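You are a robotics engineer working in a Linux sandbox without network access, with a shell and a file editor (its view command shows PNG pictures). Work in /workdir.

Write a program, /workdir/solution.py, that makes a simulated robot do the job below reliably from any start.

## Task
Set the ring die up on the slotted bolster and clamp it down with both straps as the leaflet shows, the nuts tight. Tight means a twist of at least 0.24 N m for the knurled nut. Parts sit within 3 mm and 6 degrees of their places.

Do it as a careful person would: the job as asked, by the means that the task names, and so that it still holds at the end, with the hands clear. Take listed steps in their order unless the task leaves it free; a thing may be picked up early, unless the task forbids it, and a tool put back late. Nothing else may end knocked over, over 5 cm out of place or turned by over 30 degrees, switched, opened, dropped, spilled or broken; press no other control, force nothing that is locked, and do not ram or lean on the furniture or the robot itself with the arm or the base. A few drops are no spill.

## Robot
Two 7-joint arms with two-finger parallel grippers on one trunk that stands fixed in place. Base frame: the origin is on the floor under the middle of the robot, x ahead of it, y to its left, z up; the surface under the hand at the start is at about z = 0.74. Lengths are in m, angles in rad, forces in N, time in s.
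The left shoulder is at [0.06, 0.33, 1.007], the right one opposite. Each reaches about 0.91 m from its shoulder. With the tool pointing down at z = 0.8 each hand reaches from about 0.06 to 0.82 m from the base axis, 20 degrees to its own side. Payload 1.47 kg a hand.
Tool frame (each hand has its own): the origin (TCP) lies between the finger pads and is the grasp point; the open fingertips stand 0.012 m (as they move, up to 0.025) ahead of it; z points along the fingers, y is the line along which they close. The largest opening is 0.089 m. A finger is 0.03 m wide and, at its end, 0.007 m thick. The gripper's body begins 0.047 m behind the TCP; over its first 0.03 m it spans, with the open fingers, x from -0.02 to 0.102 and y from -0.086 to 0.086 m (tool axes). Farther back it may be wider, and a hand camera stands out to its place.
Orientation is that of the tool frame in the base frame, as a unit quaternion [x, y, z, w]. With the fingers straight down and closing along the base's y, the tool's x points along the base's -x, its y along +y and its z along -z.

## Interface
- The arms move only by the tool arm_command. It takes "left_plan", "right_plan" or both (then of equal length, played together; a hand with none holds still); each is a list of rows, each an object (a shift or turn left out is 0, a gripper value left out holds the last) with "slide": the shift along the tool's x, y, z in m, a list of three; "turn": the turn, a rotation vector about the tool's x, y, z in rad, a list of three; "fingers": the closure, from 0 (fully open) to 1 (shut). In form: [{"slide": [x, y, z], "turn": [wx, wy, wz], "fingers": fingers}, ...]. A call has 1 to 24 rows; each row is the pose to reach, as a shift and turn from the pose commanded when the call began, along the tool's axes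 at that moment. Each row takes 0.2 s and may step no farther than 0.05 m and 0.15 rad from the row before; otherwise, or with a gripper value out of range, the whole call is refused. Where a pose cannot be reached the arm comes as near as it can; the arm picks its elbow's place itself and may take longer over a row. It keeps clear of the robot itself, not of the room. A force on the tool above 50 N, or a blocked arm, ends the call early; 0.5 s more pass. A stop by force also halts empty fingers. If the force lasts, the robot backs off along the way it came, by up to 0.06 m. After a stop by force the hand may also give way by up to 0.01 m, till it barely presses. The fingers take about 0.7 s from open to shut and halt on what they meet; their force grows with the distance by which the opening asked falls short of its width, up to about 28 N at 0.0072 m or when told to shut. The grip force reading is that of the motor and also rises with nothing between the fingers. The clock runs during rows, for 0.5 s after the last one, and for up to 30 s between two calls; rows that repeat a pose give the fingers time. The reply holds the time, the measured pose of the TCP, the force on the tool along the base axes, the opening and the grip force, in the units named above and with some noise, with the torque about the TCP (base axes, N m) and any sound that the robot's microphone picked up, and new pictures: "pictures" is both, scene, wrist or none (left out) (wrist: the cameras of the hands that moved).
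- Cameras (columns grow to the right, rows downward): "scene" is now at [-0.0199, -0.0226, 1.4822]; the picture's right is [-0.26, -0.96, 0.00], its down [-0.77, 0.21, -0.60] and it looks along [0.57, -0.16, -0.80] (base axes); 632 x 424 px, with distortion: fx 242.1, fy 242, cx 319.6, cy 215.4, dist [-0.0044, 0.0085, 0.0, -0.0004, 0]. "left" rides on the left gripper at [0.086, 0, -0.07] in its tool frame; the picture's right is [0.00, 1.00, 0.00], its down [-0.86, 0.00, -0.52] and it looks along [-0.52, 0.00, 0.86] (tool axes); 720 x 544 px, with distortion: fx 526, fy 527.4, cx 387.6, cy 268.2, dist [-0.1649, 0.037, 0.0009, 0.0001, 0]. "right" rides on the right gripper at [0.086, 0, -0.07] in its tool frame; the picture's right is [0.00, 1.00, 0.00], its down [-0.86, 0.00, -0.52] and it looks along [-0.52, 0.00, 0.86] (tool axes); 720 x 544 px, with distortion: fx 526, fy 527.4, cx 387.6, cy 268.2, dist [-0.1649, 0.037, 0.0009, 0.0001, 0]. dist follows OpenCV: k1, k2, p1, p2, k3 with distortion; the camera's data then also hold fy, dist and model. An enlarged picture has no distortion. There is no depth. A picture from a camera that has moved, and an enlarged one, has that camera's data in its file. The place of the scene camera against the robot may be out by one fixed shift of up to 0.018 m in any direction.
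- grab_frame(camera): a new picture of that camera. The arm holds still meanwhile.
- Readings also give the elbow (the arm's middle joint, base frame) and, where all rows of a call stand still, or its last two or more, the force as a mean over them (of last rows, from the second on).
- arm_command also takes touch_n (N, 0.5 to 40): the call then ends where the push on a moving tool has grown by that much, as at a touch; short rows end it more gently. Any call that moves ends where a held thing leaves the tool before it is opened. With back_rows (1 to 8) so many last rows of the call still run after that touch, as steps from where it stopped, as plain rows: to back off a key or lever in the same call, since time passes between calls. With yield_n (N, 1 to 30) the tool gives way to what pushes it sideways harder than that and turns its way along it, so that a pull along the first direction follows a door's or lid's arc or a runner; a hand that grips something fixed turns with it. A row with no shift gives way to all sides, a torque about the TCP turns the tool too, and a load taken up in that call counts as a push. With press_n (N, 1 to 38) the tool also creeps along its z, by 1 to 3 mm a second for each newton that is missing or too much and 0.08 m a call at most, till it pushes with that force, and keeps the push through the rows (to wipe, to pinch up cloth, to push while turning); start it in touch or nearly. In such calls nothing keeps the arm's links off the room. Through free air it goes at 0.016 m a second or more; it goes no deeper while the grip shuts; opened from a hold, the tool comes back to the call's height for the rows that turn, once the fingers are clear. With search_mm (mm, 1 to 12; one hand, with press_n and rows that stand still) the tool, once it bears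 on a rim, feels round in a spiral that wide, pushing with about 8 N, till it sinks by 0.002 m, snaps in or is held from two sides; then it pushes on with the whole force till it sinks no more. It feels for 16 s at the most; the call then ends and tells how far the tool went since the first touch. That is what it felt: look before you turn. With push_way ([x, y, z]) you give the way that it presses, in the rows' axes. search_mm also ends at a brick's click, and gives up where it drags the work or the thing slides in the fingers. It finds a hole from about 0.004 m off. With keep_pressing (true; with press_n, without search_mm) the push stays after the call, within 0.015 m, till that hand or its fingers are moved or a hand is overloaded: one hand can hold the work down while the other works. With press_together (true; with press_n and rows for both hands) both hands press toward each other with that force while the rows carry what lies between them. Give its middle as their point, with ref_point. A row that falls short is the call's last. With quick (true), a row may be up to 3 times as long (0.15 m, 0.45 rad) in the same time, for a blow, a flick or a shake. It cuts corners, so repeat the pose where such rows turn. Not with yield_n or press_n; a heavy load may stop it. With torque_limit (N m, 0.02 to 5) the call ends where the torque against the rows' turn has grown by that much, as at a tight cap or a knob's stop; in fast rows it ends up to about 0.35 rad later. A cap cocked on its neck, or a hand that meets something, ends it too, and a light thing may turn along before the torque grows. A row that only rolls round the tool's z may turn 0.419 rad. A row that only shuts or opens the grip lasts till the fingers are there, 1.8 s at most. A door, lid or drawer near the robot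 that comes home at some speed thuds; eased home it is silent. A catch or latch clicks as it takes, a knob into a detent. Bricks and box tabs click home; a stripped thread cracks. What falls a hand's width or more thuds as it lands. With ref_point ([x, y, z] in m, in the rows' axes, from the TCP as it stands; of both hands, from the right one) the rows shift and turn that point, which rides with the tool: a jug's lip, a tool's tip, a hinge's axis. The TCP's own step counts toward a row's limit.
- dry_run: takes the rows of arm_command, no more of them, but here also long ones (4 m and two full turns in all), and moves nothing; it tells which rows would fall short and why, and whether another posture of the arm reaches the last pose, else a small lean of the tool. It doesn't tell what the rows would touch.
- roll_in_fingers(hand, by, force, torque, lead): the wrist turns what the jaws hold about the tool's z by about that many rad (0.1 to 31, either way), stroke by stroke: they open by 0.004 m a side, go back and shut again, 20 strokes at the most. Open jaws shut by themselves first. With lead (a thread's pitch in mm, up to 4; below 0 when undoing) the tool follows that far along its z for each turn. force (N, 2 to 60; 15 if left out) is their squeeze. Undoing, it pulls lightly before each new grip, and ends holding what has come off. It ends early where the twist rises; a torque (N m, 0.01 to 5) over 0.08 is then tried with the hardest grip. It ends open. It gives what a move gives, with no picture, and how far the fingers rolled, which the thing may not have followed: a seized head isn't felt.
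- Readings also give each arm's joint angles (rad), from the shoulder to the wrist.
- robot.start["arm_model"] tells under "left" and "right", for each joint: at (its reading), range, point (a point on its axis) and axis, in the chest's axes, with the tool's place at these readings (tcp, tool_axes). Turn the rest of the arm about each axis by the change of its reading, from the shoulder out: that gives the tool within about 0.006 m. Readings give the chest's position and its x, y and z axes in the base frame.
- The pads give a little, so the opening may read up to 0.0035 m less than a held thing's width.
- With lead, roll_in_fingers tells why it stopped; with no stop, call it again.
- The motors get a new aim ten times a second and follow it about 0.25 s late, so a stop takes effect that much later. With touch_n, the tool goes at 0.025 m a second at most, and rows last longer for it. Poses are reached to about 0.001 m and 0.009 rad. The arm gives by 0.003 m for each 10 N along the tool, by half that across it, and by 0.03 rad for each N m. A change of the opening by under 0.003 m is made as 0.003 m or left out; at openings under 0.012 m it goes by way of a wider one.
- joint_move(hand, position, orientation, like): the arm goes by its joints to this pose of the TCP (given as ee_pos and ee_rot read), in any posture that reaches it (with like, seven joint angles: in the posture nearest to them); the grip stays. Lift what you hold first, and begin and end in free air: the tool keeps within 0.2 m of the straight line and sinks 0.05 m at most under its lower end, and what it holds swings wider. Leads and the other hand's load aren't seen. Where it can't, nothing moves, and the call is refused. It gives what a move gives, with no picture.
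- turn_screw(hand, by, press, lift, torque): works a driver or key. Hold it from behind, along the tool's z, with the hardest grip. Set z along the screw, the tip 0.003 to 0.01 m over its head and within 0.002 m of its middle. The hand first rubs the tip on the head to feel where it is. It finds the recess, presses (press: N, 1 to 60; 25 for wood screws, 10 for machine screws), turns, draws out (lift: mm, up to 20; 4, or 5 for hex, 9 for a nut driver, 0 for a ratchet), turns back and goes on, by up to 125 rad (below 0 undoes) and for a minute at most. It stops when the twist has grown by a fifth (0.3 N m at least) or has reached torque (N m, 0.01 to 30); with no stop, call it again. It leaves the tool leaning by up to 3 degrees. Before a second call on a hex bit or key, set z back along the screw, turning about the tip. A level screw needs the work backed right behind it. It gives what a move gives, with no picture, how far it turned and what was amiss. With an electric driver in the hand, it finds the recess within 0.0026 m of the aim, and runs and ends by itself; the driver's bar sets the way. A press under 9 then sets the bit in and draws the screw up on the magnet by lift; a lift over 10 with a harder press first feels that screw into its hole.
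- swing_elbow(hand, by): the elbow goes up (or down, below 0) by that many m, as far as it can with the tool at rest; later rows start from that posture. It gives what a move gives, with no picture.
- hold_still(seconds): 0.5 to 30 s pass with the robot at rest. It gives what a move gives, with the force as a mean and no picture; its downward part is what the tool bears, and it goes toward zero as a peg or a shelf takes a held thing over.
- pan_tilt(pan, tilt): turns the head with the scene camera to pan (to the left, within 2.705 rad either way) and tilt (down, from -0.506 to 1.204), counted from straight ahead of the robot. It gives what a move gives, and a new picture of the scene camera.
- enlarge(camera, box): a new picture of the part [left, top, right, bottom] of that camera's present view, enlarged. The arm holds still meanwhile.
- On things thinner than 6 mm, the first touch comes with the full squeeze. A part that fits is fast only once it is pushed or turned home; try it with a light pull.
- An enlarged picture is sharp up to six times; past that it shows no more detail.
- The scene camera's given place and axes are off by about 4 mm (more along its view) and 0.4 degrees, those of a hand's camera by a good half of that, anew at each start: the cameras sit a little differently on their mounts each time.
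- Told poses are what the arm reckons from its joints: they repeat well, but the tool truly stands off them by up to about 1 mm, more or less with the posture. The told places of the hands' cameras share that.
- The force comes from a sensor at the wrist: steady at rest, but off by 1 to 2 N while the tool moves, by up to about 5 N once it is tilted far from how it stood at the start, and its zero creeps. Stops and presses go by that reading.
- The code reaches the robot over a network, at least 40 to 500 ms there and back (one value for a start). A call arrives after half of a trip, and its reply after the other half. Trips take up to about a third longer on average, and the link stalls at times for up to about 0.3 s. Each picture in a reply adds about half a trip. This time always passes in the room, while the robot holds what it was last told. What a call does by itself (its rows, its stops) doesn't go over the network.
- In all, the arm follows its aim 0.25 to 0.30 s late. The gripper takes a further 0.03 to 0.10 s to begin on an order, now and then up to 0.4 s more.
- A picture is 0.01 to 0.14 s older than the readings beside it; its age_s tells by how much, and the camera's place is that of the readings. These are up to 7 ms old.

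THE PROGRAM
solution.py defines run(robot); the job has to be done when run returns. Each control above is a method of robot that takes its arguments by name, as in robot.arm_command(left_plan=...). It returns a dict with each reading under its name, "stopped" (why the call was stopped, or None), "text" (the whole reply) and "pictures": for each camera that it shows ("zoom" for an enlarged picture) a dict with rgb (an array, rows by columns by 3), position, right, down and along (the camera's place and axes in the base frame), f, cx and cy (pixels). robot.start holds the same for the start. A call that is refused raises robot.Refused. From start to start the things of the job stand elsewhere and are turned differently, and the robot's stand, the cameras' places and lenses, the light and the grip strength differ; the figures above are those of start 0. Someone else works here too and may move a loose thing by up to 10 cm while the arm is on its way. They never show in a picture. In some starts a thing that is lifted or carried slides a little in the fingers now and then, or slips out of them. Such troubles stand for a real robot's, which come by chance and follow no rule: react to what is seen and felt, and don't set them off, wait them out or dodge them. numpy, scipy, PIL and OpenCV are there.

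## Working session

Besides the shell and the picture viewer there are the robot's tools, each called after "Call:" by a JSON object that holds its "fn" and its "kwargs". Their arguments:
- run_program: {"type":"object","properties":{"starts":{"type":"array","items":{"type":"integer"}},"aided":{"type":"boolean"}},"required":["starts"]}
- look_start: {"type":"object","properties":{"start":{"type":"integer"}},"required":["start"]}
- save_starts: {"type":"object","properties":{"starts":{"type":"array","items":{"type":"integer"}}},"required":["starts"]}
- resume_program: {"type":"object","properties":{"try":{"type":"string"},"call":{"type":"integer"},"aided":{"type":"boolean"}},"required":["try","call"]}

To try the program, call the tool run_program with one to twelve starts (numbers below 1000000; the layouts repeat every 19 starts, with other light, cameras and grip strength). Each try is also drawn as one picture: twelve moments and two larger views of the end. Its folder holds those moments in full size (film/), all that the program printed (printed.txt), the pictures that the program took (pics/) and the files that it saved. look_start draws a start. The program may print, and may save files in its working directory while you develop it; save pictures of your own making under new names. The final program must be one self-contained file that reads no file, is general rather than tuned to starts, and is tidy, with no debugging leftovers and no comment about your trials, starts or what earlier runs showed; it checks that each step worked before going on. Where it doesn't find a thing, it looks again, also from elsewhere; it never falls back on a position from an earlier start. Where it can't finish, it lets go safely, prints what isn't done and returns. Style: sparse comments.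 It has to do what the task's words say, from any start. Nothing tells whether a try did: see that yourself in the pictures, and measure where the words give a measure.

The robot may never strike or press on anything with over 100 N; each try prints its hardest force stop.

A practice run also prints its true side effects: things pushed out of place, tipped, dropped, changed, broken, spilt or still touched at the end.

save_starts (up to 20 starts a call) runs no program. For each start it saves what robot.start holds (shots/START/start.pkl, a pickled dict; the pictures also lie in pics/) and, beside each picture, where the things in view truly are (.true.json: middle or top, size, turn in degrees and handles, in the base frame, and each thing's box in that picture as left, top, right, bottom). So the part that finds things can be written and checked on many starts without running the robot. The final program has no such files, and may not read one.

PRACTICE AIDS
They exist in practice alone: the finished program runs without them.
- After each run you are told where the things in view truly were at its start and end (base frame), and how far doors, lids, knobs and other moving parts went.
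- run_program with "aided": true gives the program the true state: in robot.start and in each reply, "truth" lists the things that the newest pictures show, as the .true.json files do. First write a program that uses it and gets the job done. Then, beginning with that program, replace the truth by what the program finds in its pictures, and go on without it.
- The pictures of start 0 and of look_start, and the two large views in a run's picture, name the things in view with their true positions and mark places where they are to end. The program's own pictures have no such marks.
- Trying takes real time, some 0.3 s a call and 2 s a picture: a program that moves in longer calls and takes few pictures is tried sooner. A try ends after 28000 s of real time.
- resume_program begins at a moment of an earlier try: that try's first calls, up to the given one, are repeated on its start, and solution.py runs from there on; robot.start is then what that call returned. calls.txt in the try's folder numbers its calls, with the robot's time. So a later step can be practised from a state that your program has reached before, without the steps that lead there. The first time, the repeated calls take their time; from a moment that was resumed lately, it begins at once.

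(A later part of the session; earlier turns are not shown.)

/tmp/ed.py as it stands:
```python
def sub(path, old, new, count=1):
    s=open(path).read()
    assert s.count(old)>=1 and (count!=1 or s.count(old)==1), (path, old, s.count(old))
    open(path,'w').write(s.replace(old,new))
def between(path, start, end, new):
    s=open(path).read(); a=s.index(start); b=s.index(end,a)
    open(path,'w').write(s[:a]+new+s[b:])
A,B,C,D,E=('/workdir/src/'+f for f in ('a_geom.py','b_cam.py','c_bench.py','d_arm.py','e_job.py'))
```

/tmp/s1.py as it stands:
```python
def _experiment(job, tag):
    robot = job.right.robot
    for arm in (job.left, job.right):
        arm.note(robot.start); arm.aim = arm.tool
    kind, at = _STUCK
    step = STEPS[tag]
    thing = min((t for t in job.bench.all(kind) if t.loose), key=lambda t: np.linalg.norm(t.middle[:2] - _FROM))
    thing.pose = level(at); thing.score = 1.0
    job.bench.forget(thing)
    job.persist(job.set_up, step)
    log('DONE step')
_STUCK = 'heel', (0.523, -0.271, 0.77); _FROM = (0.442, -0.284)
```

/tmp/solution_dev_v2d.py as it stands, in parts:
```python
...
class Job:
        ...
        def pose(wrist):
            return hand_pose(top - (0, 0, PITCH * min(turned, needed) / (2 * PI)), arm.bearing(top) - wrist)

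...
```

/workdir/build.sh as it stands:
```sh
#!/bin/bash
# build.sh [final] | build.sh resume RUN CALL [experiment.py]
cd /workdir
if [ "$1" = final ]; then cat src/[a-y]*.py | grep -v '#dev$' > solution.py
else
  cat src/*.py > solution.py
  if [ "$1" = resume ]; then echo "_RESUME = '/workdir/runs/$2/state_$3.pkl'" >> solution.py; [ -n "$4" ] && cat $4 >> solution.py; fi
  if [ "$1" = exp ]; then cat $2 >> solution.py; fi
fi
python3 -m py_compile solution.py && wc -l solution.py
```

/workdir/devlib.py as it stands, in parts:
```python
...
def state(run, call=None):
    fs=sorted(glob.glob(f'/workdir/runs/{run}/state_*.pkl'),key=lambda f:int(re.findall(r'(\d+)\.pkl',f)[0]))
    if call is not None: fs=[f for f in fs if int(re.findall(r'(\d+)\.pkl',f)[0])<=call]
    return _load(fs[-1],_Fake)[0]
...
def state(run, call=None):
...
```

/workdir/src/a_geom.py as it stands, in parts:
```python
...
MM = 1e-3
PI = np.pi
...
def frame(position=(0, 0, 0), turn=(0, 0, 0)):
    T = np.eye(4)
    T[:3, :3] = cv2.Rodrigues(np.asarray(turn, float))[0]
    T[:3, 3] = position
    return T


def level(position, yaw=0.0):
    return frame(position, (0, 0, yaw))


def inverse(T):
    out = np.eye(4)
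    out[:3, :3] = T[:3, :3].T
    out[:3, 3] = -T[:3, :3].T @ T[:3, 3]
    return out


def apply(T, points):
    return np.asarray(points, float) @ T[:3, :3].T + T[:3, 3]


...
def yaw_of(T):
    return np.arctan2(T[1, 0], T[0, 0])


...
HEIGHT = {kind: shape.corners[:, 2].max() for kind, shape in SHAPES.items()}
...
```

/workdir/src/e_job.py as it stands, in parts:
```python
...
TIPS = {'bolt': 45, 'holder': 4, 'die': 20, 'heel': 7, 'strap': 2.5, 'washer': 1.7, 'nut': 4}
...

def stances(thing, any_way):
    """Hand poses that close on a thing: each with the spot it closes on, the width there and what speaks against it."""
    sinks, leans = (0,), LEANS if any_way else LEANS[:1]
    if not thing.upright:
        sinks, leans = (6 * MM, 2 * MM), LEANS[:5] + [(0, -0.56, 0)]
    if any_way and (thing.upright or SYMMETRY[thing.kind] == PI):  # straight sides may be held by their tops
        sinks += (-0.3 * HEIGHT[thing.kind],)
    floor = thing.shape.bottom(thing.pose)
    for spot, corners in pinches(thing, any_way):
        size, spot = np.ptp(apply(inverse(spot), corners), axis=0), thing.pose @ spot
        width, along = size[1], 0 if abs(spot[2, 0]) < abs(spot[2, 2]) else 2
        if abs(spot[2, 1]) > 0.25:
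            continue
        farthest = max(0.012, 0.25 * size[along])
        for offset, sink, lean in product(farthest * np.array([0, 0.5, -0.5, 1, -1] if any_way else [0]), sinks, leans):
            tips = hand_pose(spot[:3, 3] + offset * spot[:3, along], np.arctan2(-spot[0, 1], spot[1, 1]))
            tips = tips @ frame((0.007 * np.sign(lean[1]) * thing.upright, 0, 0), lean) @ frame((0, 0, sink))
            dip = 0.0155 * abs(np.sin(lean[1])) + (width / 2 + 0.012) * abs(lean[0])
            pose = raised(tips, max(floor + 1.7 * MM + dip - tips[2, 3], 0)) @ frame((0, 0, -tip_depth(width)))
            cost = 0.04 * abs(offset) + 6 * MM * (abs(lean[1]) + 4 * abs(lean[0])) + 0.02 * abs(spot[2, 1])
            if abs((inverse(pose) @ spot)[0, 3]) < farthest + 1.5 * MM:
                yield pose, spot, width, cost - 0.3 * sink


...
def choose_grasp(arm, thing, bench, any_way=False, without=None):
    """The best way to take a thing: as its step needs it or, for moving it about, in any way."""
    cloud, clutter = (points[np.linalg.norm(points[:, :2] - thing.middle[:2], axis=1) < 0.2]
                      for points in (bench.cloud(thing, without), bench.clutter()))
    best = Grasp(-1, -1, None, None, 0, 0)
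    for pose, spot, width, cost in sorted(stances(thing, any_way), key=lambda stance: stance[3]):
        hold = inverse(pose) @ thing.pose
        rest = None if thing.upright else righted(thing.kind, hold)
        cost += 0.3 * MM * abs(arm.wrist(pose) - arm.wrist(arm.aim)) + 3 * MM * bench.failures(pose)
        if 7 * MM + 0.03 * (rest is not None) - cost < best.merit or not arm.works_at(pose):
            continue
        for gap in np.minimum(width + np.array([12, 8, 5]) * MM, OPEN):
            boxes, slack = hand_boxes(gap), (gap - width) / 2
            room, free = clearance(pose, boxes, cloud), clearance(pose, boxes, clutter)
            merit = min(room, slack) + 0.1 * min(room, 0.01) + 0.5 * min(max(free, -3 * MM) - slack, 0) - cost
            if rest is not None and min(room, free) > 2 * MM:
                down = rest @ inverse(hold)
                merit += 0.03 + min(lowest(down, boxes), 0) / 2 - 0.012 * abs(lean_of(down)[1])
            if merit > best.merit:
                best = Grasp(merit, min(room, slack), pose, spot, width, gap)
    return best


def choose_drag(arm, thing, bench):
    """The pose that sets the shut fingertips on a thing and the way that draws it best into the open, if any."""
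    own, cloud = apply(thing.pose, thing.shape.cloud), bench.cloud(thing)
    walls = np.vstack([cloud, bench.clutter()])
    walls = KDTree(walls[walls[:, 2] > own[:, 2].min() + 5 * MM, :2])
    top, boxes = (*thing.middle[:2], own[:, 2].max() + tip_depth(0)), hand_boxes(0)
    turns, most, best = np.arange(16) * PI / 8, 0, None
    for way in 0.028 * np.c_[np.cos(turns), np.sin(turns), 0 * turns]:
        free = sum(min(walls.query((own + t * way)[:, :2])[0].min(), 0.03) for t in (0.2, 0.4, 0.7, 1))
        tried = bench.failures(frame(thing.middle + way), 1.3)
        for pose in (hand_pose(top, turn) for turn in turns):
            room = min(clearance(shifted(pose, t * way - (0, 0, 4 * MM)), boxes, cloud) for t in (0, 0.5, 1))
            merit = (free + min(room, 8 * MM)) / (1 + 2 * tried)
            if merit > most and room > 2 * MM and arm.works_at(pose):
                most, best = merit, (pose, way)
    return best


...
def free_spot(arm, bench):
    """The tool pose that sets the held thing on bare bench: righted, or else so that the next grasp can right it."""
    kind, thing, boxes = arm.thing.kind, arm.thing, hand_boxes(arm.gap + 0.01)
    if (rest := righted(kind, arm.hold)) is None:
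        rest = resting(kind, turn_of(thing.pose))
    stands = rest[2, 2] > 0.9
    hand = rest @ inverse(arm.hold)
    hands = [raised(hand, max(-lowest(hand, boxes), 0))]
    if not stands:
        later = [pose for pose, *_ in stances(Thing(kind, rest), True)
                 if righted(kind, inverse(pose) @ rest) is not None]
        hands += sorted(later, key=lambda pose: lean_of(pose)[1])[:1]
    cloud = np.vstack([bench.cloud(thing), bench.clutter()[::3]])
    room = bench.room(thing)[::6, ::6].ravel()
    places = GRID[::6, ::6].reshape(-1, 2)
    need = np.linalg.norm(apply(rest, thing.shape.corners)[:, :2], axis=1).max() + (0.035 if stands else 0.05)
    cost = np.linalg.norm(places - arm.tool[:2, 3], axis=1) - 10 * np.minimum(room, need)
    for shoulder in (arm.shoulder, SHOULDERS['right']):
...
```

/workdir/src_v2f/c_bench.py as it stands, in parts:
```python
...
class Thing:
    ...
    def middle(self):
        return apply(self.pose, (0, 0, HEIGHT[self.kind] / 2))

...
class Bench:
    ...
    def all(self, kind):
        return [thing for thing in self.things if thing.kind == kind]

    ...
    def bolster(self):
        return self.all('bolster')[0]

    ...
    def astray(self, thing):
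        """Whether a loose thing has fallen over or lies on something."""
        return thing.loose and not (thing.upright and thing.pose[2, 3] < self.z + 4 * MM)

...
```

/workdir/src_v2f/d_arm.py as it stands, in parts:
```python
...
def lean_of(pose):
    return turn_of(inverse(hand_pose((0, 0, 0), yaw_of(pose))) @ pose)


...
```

```bash
cd /workdir; cat devlib.py | head -60; grep -n "HEIGHT\b *=" -A3 src/a_geom.py; grep -n "^SHAPES" -B12 -A25 src/a_geom.py
```

```text
import glob, json, os, sys, re
import numpy as np, cv2
def source():
    return ''.join(open(f).read() for f in sorted(glob.glob('/workdir/src/*.py')))
exec(compile(source(),'sol','exec'))
NAMES={'die holder':'holder','ring die':'die','tee bolt':'bolt','heel block':'heel','clamp strap':'strap','thick washer':'washer','knurled nut':'nut','slotted bolster':'bolster'}
def loadpic(path):
    d=json.load(open(path[:-4]+'.json'))
    d['rgb']=cv2.cvtColor(cv2.imread(path),cv2.COLOR_BGR2RGB)
    return d
a_=np.arcsin(0.5173)
CAM=np.eye(4); CAM[:3,:3]=np.array([[0,1,0],[-np.cos(a_),0,-np.sin(a_)],[-np.sin(a_),0,np.cos(a_)]]).T; CAM[:3,3]=(0.0858,0,-0.0707)
def loadview(path,gap=0.089,mount=np.eye(4)):
    d=loadpic(path)
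    T=frame(d['position']); T[:3,:3]=np.array([d['right'],d['down'],d['along']]).T
    v=View(d,T@inverse(CAM),gap,mount); v.rgb=d['rgb']; return v
def rundir(s):
    return [d for d in sorted(glob.glob(f'/workdir/runs/00[567]_start{s}'))][0]
def survey(s):
    d=rundir(s)
    views=[loadview(f) for f in sorted(glob.glob(d+'/pics/*_right.png'))[1:]]
    truth=json.load(open(d+'/truth.json'))
    parts=[]
    for t in truth:
        if t['name'] in NAMES:
            parts.append((NAMES[t['name']],level((*t['centre'][:2],0.74),np.radians(t['yaw']))))
    return views,parts,truth
def draw(im,view,shape,pose,col=(0,255,0),k=1,covers=()):
    P,_=shape.seen_from(apply(inverse(pose),view.eye)); W=apply(pose,P)
    for u in view.project(W[view.shows(W,covers)]):
        cv2.circle(im,tuple(((u+0.5)*k*8-4).astype(int)),6,col,-1,cv2.LINE_AA,3)
    return im
class _Fake: start=None
def state(run, call=None):
    fs=sorted(glob.glob(f'/workdir/runs/{run}/state_*.pkl'),key=lambda f:int(re.findall(r'(\d+)\.pkl',f)[0]))
    if call is not None: fs=[f for f in fs if int(re.findall(r'(\d+)\.pkl',f)[0])<=call]
    return _load(fs[-1],_Fake)[0]
def picfiles(run):
    return [f for f in sorted(glob.glob(f'/workdir/runs/{run}/pics/*.png'), key=lambda f: int(os.path.basename(f).split('_')[0])) if not os.path.basename(f).startswith('000')]
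def traceline(run,p):
    for l in open(f'/workdir/runs/{run}/trace.txt'):
        if l.split()[1]==f'p{p}': return l
def runview(run,p,job=None,path=None):
    l=traceline(run,p)
    job=job or state(run,int(l.split()[0]))
    g=lambda k:np.array(re.findall(k+r'=\[([^\]]*)\]',l)[0].split(),float)
    path=path or picfiles(run)[p-1]
    arm=job.left if path.endswith('left.png') else job.right
    gap=float(re.findall(r'gap=([\d.]+)',l)[0])*MM
    v=loadview(path,gap,arm.mount); v.tool[:3,3]=g('pos')*MM
    return v
_state = state
def state(run, call=None):
    job=_state(run,call); b=job.bench
    for sh,_ in b.boards: sh.contrast=0.1
    for t in b.things+b.lost:
        for v in t.views: v.fingers[0].contrast=0.1
    if not hasattr(b,'awkward'): b.awkward=[]
    if not hasattr(b,'once_bare'): b.once_bare=b.ground>0
    if not hasattr(b,'beyond'): b.beyond=b.ground>5
253:HEIGHT = {kind: shape.corners[:, 2].max() for kind, shape in SHAPES.items()}
254-SYMMETRY = {'bolster': 2 * PI, 'bolt': PI / 2, 'holder': PI, 'heel': PI, 'strap': PI, 'die': 0, 'washer': 0, 'nut': 0}
231-
232-
233-def heel_shape():
234-    """What shows of it are the painted faces, which end at bare chamfers."""
235-    shape, half = Shape(2.0).block(oblong(24, 36), 0, 21), np.array([12, 18, 10.5])
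236-    for face, side in product(np.r_[np.eye(3), -np.eye(3)], repeat=2):
237-        if (along := np.cross(face, side) * (half - 2)).any():
238-            middle = (0, 0, 10.5) + face * half + side * (half - 0.8)
239-            shape.line(middle - along, middle + along, face, (0, 0, 0))
240-    return shape
241-
242-
243:SHAPES = {
244-    'bolster': bolster_shape(),
245-    'bolt': Shape(2.0).box(oblong(22, 22, 2), 9, 0.8).barrel(5, 9, 72, 1.1, 0),
246-    'holder': holder_shape(),
247-    'die': Shape(contrast=0.05).barrel(15, 0, 28, 1.2, 0.6).bore(circle(5.6), 28, 0.7),
248-    'heel': heel_shape(),
249-    'strap': Shape().prism(oblong(84, 30, 5), 0, 12, 0.7).bore(circle(5.5, stretch=1.5), 12, 0.7),
250-    'washer': Shape().barrel(13, 0, 8, 0.5).bore(circle(5.4), 8, 0.4),
251-    'nut': Shape(rough=0.5).barrel(10.3, 0, 6, 0, 0.2).barrel(16.5, 6, 18, 0.2).bore(circle(5.2), 18, 0.25),
252-}
253-HEIGHT = {kind: shape.corners[:, 2].max() for kind, shape in SHAPES.items()}
254-SYMMETRY = {'bolster': 2 * PI, 'bolt': PI / 2, 'holder': PI, 'heel': PI, 'strap': PI, 'die': 0, 'washer': 0, 'nut': 0}
```

```bash
cd /workdir
export OMP_NUM_THREADS=1 OPENBLAS_NUM_THREADS=1
cat > /tmp/t5.py <<'E'
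exec(open('/workdir/devlib.py').read())
job=state('040_start137',141); b=job.bench
th=min((t for t in b.all('heel') if t.loose), key=lambda t: np.linalg.norm(t.middle[:2]-(0.442,-0.284)))
print(b.bolster.pose[:3,3], yaw_of(b.bolster.pose), [(t.kind, t.seated) for t in b.things])
import json
for l in open('runs/042_start137/truth.txt'):
    p,ts=json.loads(l)
    print(p,[t for t in ts if t[0]=='heel block'][:2]); break
for tilt in (0.16,0.13,0.08,0.0):
  for yaw in (0,PI/2):
    th.pose=frame((0.5228,-0.2711,0.7797))@frame(turn=(tilt,0,0))@level((0,0,-0.0105),yaw)
    print(tilt,yaw,th.upright,apply(inverse(b.bolster.pose),th.middle)*1e3)
    for arm in (job.right,job.left):
        g=choose_grasp(arm,th,b,True)
        if g.pose is not None: print('   ',arm.hand,round(g.room*1e3,1),g.width,g.gap,lean_of(g.pose),np.degrees(yaw_of(g.pose)),(g.pose[:3,3]-th.middle)*1e3)
E
python3 /tmp/t5.py
```

```text
[ 0.53907084 -0.20986852  0.74029256] -1.5694902293392303 [('bolster', False), ('holder', True), ('washer', False), ('nut', False), ('nut', False), ('heel', False), ('washer', False), ('strap', False), ('heel', False), ('strap', False), ('bolt', True), ('bolt', True), ('die', True)]
38 [['heel block', [0.445, 0.052, 0.75], 101.0, 0], ['heel block', [0.523, -0.271, 0.78], 180.0, 171]]
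0.16 0 False [ 61.2101756  -16.35080361  39.40743511]
    right 2.1 0.024000000000000007 0.036000000000000004 [0. 0. 0.] -90.00000000000001 [ 0.         11.8467274  33.12993935]
    left 4.4 0.036000000000000004 0.048 [-0.   -0.35 -0.  ] 180.0 [-22.47849061   0.          28.70595243]
0.16 1.5707963267948966 False [ 61.2101756  -16.35080361  39.40743511]
    right 2.1 0.036000000000000004 0.048 [0. 0. 0.] -90.00000000000001 [ 0.         11.8467274  32.47045834]
    left 3.8 0.024000000000000004 0.036000000000000004 [-0.   -0.35 -0.  ] 180.0 [-22.7046252    0.          29.32545089]
0.13 0 True [ 61.2101756  -16.35080361  39.40743511]
    right -2.7 0.024000000000000007 0.02900000000000001 [0. 0. 0.] -90.00000000000001 [ 0.         12.35246222 23.00326395]
    left -2.6 0.024000000000000007 0.02900000000000001 [-0.    0.35  0.  ] -90.00000000000001 [ 0.          7.94745987 20.71474103]
0.13 1.5707963267948966 True [ 61.2101756  -16.35080361  39.40743511]
    right 1.9 0.036000000000000004 0.048 [0.12 0.   0.  ] -90.00000000000001 [-3.65824223 12.35246222 28.42402464]
    left -3.1 0.036000000000000004 0.048 [-0.    0.35  0.  ] -90.00000000000001 [ 0.          7.72132528 20.09524257]
0.08 0 True [ 61.2101756  -16.35080361  39.40743511]
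    right -2.7 0.024000000000000007 0.02900000000000001 [0. 0. 0.] -90.00000000000001 [ 0.         12.2413219  22.38829123]
    left -2.6 0.024000000000000007 0.02900000000000001 [-0.    0.35  0.  ] -90.00000000000001 [ 0.          7.80488068 20.39808499]
0.08 1.5707963267948966 True [ 61.2101756  -16.35080361  39.40743511]
    right -2.7 0.036000000000000004 0.041 [0. 0. 0.] -90.00000000000001 [ 0.         12.2413219  21.72881022]
    left -3.1 0.036000000000000004 0.048 [-0.    0.35  0.  ] -90.00000000000001 [ 0.          7.57874609 19.77858653]
0.0 0 True [ 61.2101756  -16.35080361  39.40743511]
    right -1.7 0.036000000000000004 0.044000000000000004 [0. 0. 0.] 0.0 [12.          0.         20.75863987]
    left -3.1 0.024000000000000007 0.02900000000000001 [-0.    0.35  0.  ] -90.00000000000001 [ 0.          7.54436901 19.92231882]
0.0 1.5707963267948966 True [ 61.2101756  -16.35080361  39.40743511]
    right -1.9 0.024000000000000007 0.02900000000000001 [0. 0. 0.] -1.4033418597069752e-14 [ 0.          0.         21.41812087]
    left -1.9 0.024000000000000004 0.029000000000000005 [-0.   -0.35 -0.  ] 180.0 [-7.54436901  0.         19.92231882]
```

```bash
cd /workdir; export OMP_NUM_THREADS=1 OPENBLAS_NUM_THREADS=1
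cat > /tmp/e1.py <<'E'
exec(open('/tmp/ed.py').read())
sub(E,"def stances(thing, any_way):","def stances(thing, any_way, astray):")
sub(E,"""        sinks += (-0.3 * HEIGHT[thing.kind],)
""","""        sinks += (-0.3 * HEIGHT[thing.kind],)
    if any_way and astray and thing.upright:
        sinks += ((TIPS[thing.kind] + 4) * MM - HEIGHT[thing.kind],)
""")
sub(E,"""    for pose, spot, width, cost in sorted(stances(thing, any_way), key=lambda stance: stance[3]):""",
"""    for pose, spot, width, cost in sorted(stances(thing, any_way, bench.astray(thing)), key=lambda stance: stance[3]):""")
sub(E,"stances(Thing(kind, rest), True)","stances(Thing(kind, rest), True, True)")
sub(E,"/ (1 + 2 * tried)","/ 10 ** tried")
E
python3 /tmp/e1.py; python3 /tmp/t5.py; ./build.sh resume 040_start137 141 /tmp/s1.py
```

```text
[ 0.53907084 -0.20986852  0.74029256] -1.5694902293392303 [('bolster', False), ('holder', True), ('washer', False), ('nut', False), ('nut', False), ('heel', False), ('washer', False), ('strap', False), ('heel', False), ('strap', False), ('bolt', True), ('bolt', True), ('die', True)]
38 [['heel block', [0.445, 0.052, 0.75], 101.0, 0], ['heel block', [0.523, -0.271, 0.78], 180.0, 171]]
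0.16 0 False [ 61.2101756  -16.35080361  39.40743511]
    right 2.1 0.024000000000000007 0.036000000000000004 [0. 0. 0.] -90.00000000000001 [ 0.         11.8467274  33.12993935]
    left 4.4 0.036000000000000004 0.048 [-0.   -0.35 -0.  ] 180.0 [-22.47849061   0.          28.70595243]
0.16 1.5707963267948966 False [ 61.2101756  -16.35080361  39.40743511]
    right 2.1 0.036000000000000004 0.048 [0. 0. 0.] -90.00000000000001 [ 0.         11.8467274  32.47045834]
    left 3.8 0.024000000000000004 0.036000000000000004 [-0.   -0.35 -0.  ] 180.0 [-22.7046252    0.          29.32545089]
0.13 0 True [ 61.2101756  -16.35080361  39.40743511]
    right 2.2 0.024000000000000007 0.036000000000000004 [0. 0. 0.] -90.00000000000001 [ 0.         12.35246222 33.00326395]
    left -2.6 0.024000000000000007 0.02900000000000001 [-0.    0.35  0.  ] -90.00000000000001 [ 0.          7.94745987 20.71474103]
0.13 1.5707963267948966 True [ 61.2101756  -16.35080361  39.40743511]
    right 2.6 0.036000000000000004 0.048 [0. 0. 0.] -90.00000000000001 [ 0.         12.35246222 32.34378295]
    left -3.1 0.036000000000000004 0.048 [-0.    0.35  0.  ] -90.00000000000001 [ 0.          7.72132528 20.09524257]
0.08 0 True [ 61.2101756  -16.35080361  39.40743511]
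    right 1.5 0.024000000000000007 0.036000000000000004 [0. 0. 0.] -90.00000000000001 [ 0.         12.2413219  32.38829123]
    left 2.5 0.036000000000000004 0.048 [-0.   -0.35 -0.  ] 180.0 [-16.7472125    0.27970143  28.6928255 ]
0.08 1.5707963267948966 True [ 61.2101756  -16.35080361  39.40743511]
    right 2.2 0.036000000000000004 0.048 [0. 0. 0.] -90.00000000000001 [ 0.         12.2413219  31.72881022]
    left 1.8 0.024000000000000004 0.036000000000000004 [-0.   -0.35 -0.  ] 180.0 [-16.97334709   0.27970143  29.31232396]
0.0 0 True [ 61.2101756  -16.35080361  39.40743511]
    right 1.3 0.036000000000000004 0.048 [0. 0. 0.] 0.0 [ 0.          0.         30.75863987]
    left 2.5 0.036000000000000004 0.048 [-0.   -0.35 -0.  ] 180.0 [-16.7472125    0.          28.68163147]
0.0 1.5707963267948966 True [ 61.2101756  -16.35080361  39.40743511]
    right -1.9 0.024000000000000007 0.02900000000000001 [0. 0. 0.] -1.4033418597069752e-14 [ 0.          0.         21.41812087]
    left 1.8 0.024000000000000004 0.036000000000000004 [-0.   -0.35 -0.  ] 180.0 [-16.97334709   0.          29.30112993]
1888 solution.py
```

Call:
{"fn": "resume_program", "kwargs": {"try": "040_start137", "call": 198, "aided": true}}

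```text
start 137: the program ran to its end; ended at 605 s after 31 calls; force stops 0; side effects: none; picture: runs/044_start137/film.png
truly, at the start (base frame, m): die holder middle [0.38, -0.126, 0.749], turned 71.0 degrees; ring die middle [0.434, -0.383, 0.754], turned -140.0 degrees; tee bolt middle [0.355, 0.063, 0.776], turned -65.0 degrees; heel block middle [0.445, 0.052, 0.75], turned 101.0 degrees; clamp strap middle [0.565, 0.022, 0.746], turned -26.0 degrees; thick washer middle [0.433, -0.034, 0.744], turned 75.0 degrees; tee bolt middle [0.653, -0.25, 0.776], turned -74.0 degrees; heel block middle [0.442, -0.284, 0.75], turned -14.0 degrees; clamp strap middle [0.574, -0.394, 0.746], turned 122.0 degrees; thick washer middle [0.543, -0.494, 0.744], turned -121.0 degrees; knurled nut middle [0.697, -0.182, 0.749], turned 172.0 degrees; knurled nut middle [0.376, -0.523, 0.749], turned -159.0 degrees; clip carton middle [0.418, 0.17, 0.749], turned 0.0 degrees; tag carton middle [0.528, 0.17, 0.749], turned 0.0 degrees; slotted bolster middle [0.539, -0.21, 0.76], turned -90.0 degrees; brown mailer right inner wall middle [0.462, 0.241, 0.741], turned to 0.0 degrees (shut 90.0, open 0.0)
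truly, at the end (base frame, m): 
truly, parts that move: brown mailer right inner wall turns from 90 (shut) to 0 (open) degrees: 0 at the start, 0 to 0 on the way, 0 at the end; brown mailer left front ear turns from 90 (shut) to 0 (open) degrees: -0 at the start, -0 to -0 on the way, -0 at the end; brown mailer left inner wall turns from 90 (shut) to 0 (open) degrees: 0 at the start, 0 to 0 on the way, 0 at the end; brown mailer left wall top turns from 90 (shut) to 0 (open) degrees: 0 at the start, 0 to 0 on the way, 0 at the end; brown mailer left outer wall turns from 90 (shut) to 0 (open) degrees: -0 at the start, -0 to -0 on the way, -0 at the end; brown mailer front wall turns from 90 (shut) to 0 (open) degrees: 0 at the start, 0 to 0 on the way, 0 at the end; brown mailer right wall top turns from 90 (shut) to 0 (open) degrees: 0 at the start, 0 to 0 on the way, 0 at the end; brown mailer right outer wall turns from 90 (shut) to 0 (open) degrees: -0 at the start, -0 to -0 on the way, -0 at the end
172 p47 DONE step
```

```bash
cd /workdir; cat runs/044_start137/log.txt | cut -c1-160 | grep -v cand; tail -1 runs/044_start137/truth.txt | cut -c1-700
```

```text
141 p37 lost heel [ 523. -271.  770.]
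145 p39 tracked heel [ 523.  -270.8  780.2] [ 0.2 -2.   9.8] 0.72
145 p39 relay heel right 3.45
147 p40 see heel [ 0.1 -0.4  0.1] [ 0.1 -1.4  9.9] 0.72
149 p41 see heel [ 1.1 -0.2  0.4] [-0.5 -1.2  9.9] 0.60
152 p41 grip heel room 3.11 gap 23.90 lean [0. 0. 0.] 1.73
156 p42 put down [0.5 0.4 1.3] lean [-0.   1.2  0. ] 2.01
159 p43 see heel [-0.1 -0.1  0. ]  0.88
161 p44 see heel [-0.2 -0.   0. ]  0.95
164 p44 grip heel room 6.00 gap 35.90 lean [0. 0. 0.] 2.15
165 p45  in hand [0.6 0.1] 0.19 0.91 35.90
167 p46  in hand [0.2 0.1] -0.20 0.88 35.90
169 p46  down [ 0.8  0.5 -0.1] [0. 0.] [-1.6  0.3 -0.4] 35.90
172 p47  sits heel [-0.3  0.6  0. ] [0.  0.  0.5] 0.82
172 p47 DONE step
172 p47 real time 100.91 cpu 12.42
[47, []]
```

```bash
cd /workdir; rm -rf src_v2g; cp -r src src_v2g; cat dropall.py; sed -i 's/_SEED *= *6/_SEED = 7/; s/, 6$/, 7/' dropall.py; cat dropall.py; ./build.sh exp dropall.py
```

```text
_DROP = {'bolt': 0.8, 'holder': 0.5, 'die': 1, 'heel': 0.7, 'strap': 0.5, 'washer': 0.5, 'nut': 0.5}
_SEED = 6
_DROP = {'bolt': 0.8, 'holder': 0.5, 'die': 1, 'heel': 0.7, 'strap': 0.5, 'washer': 0.5, 'nut': 0.5}
_SEED = 7
1877 solution.py
```

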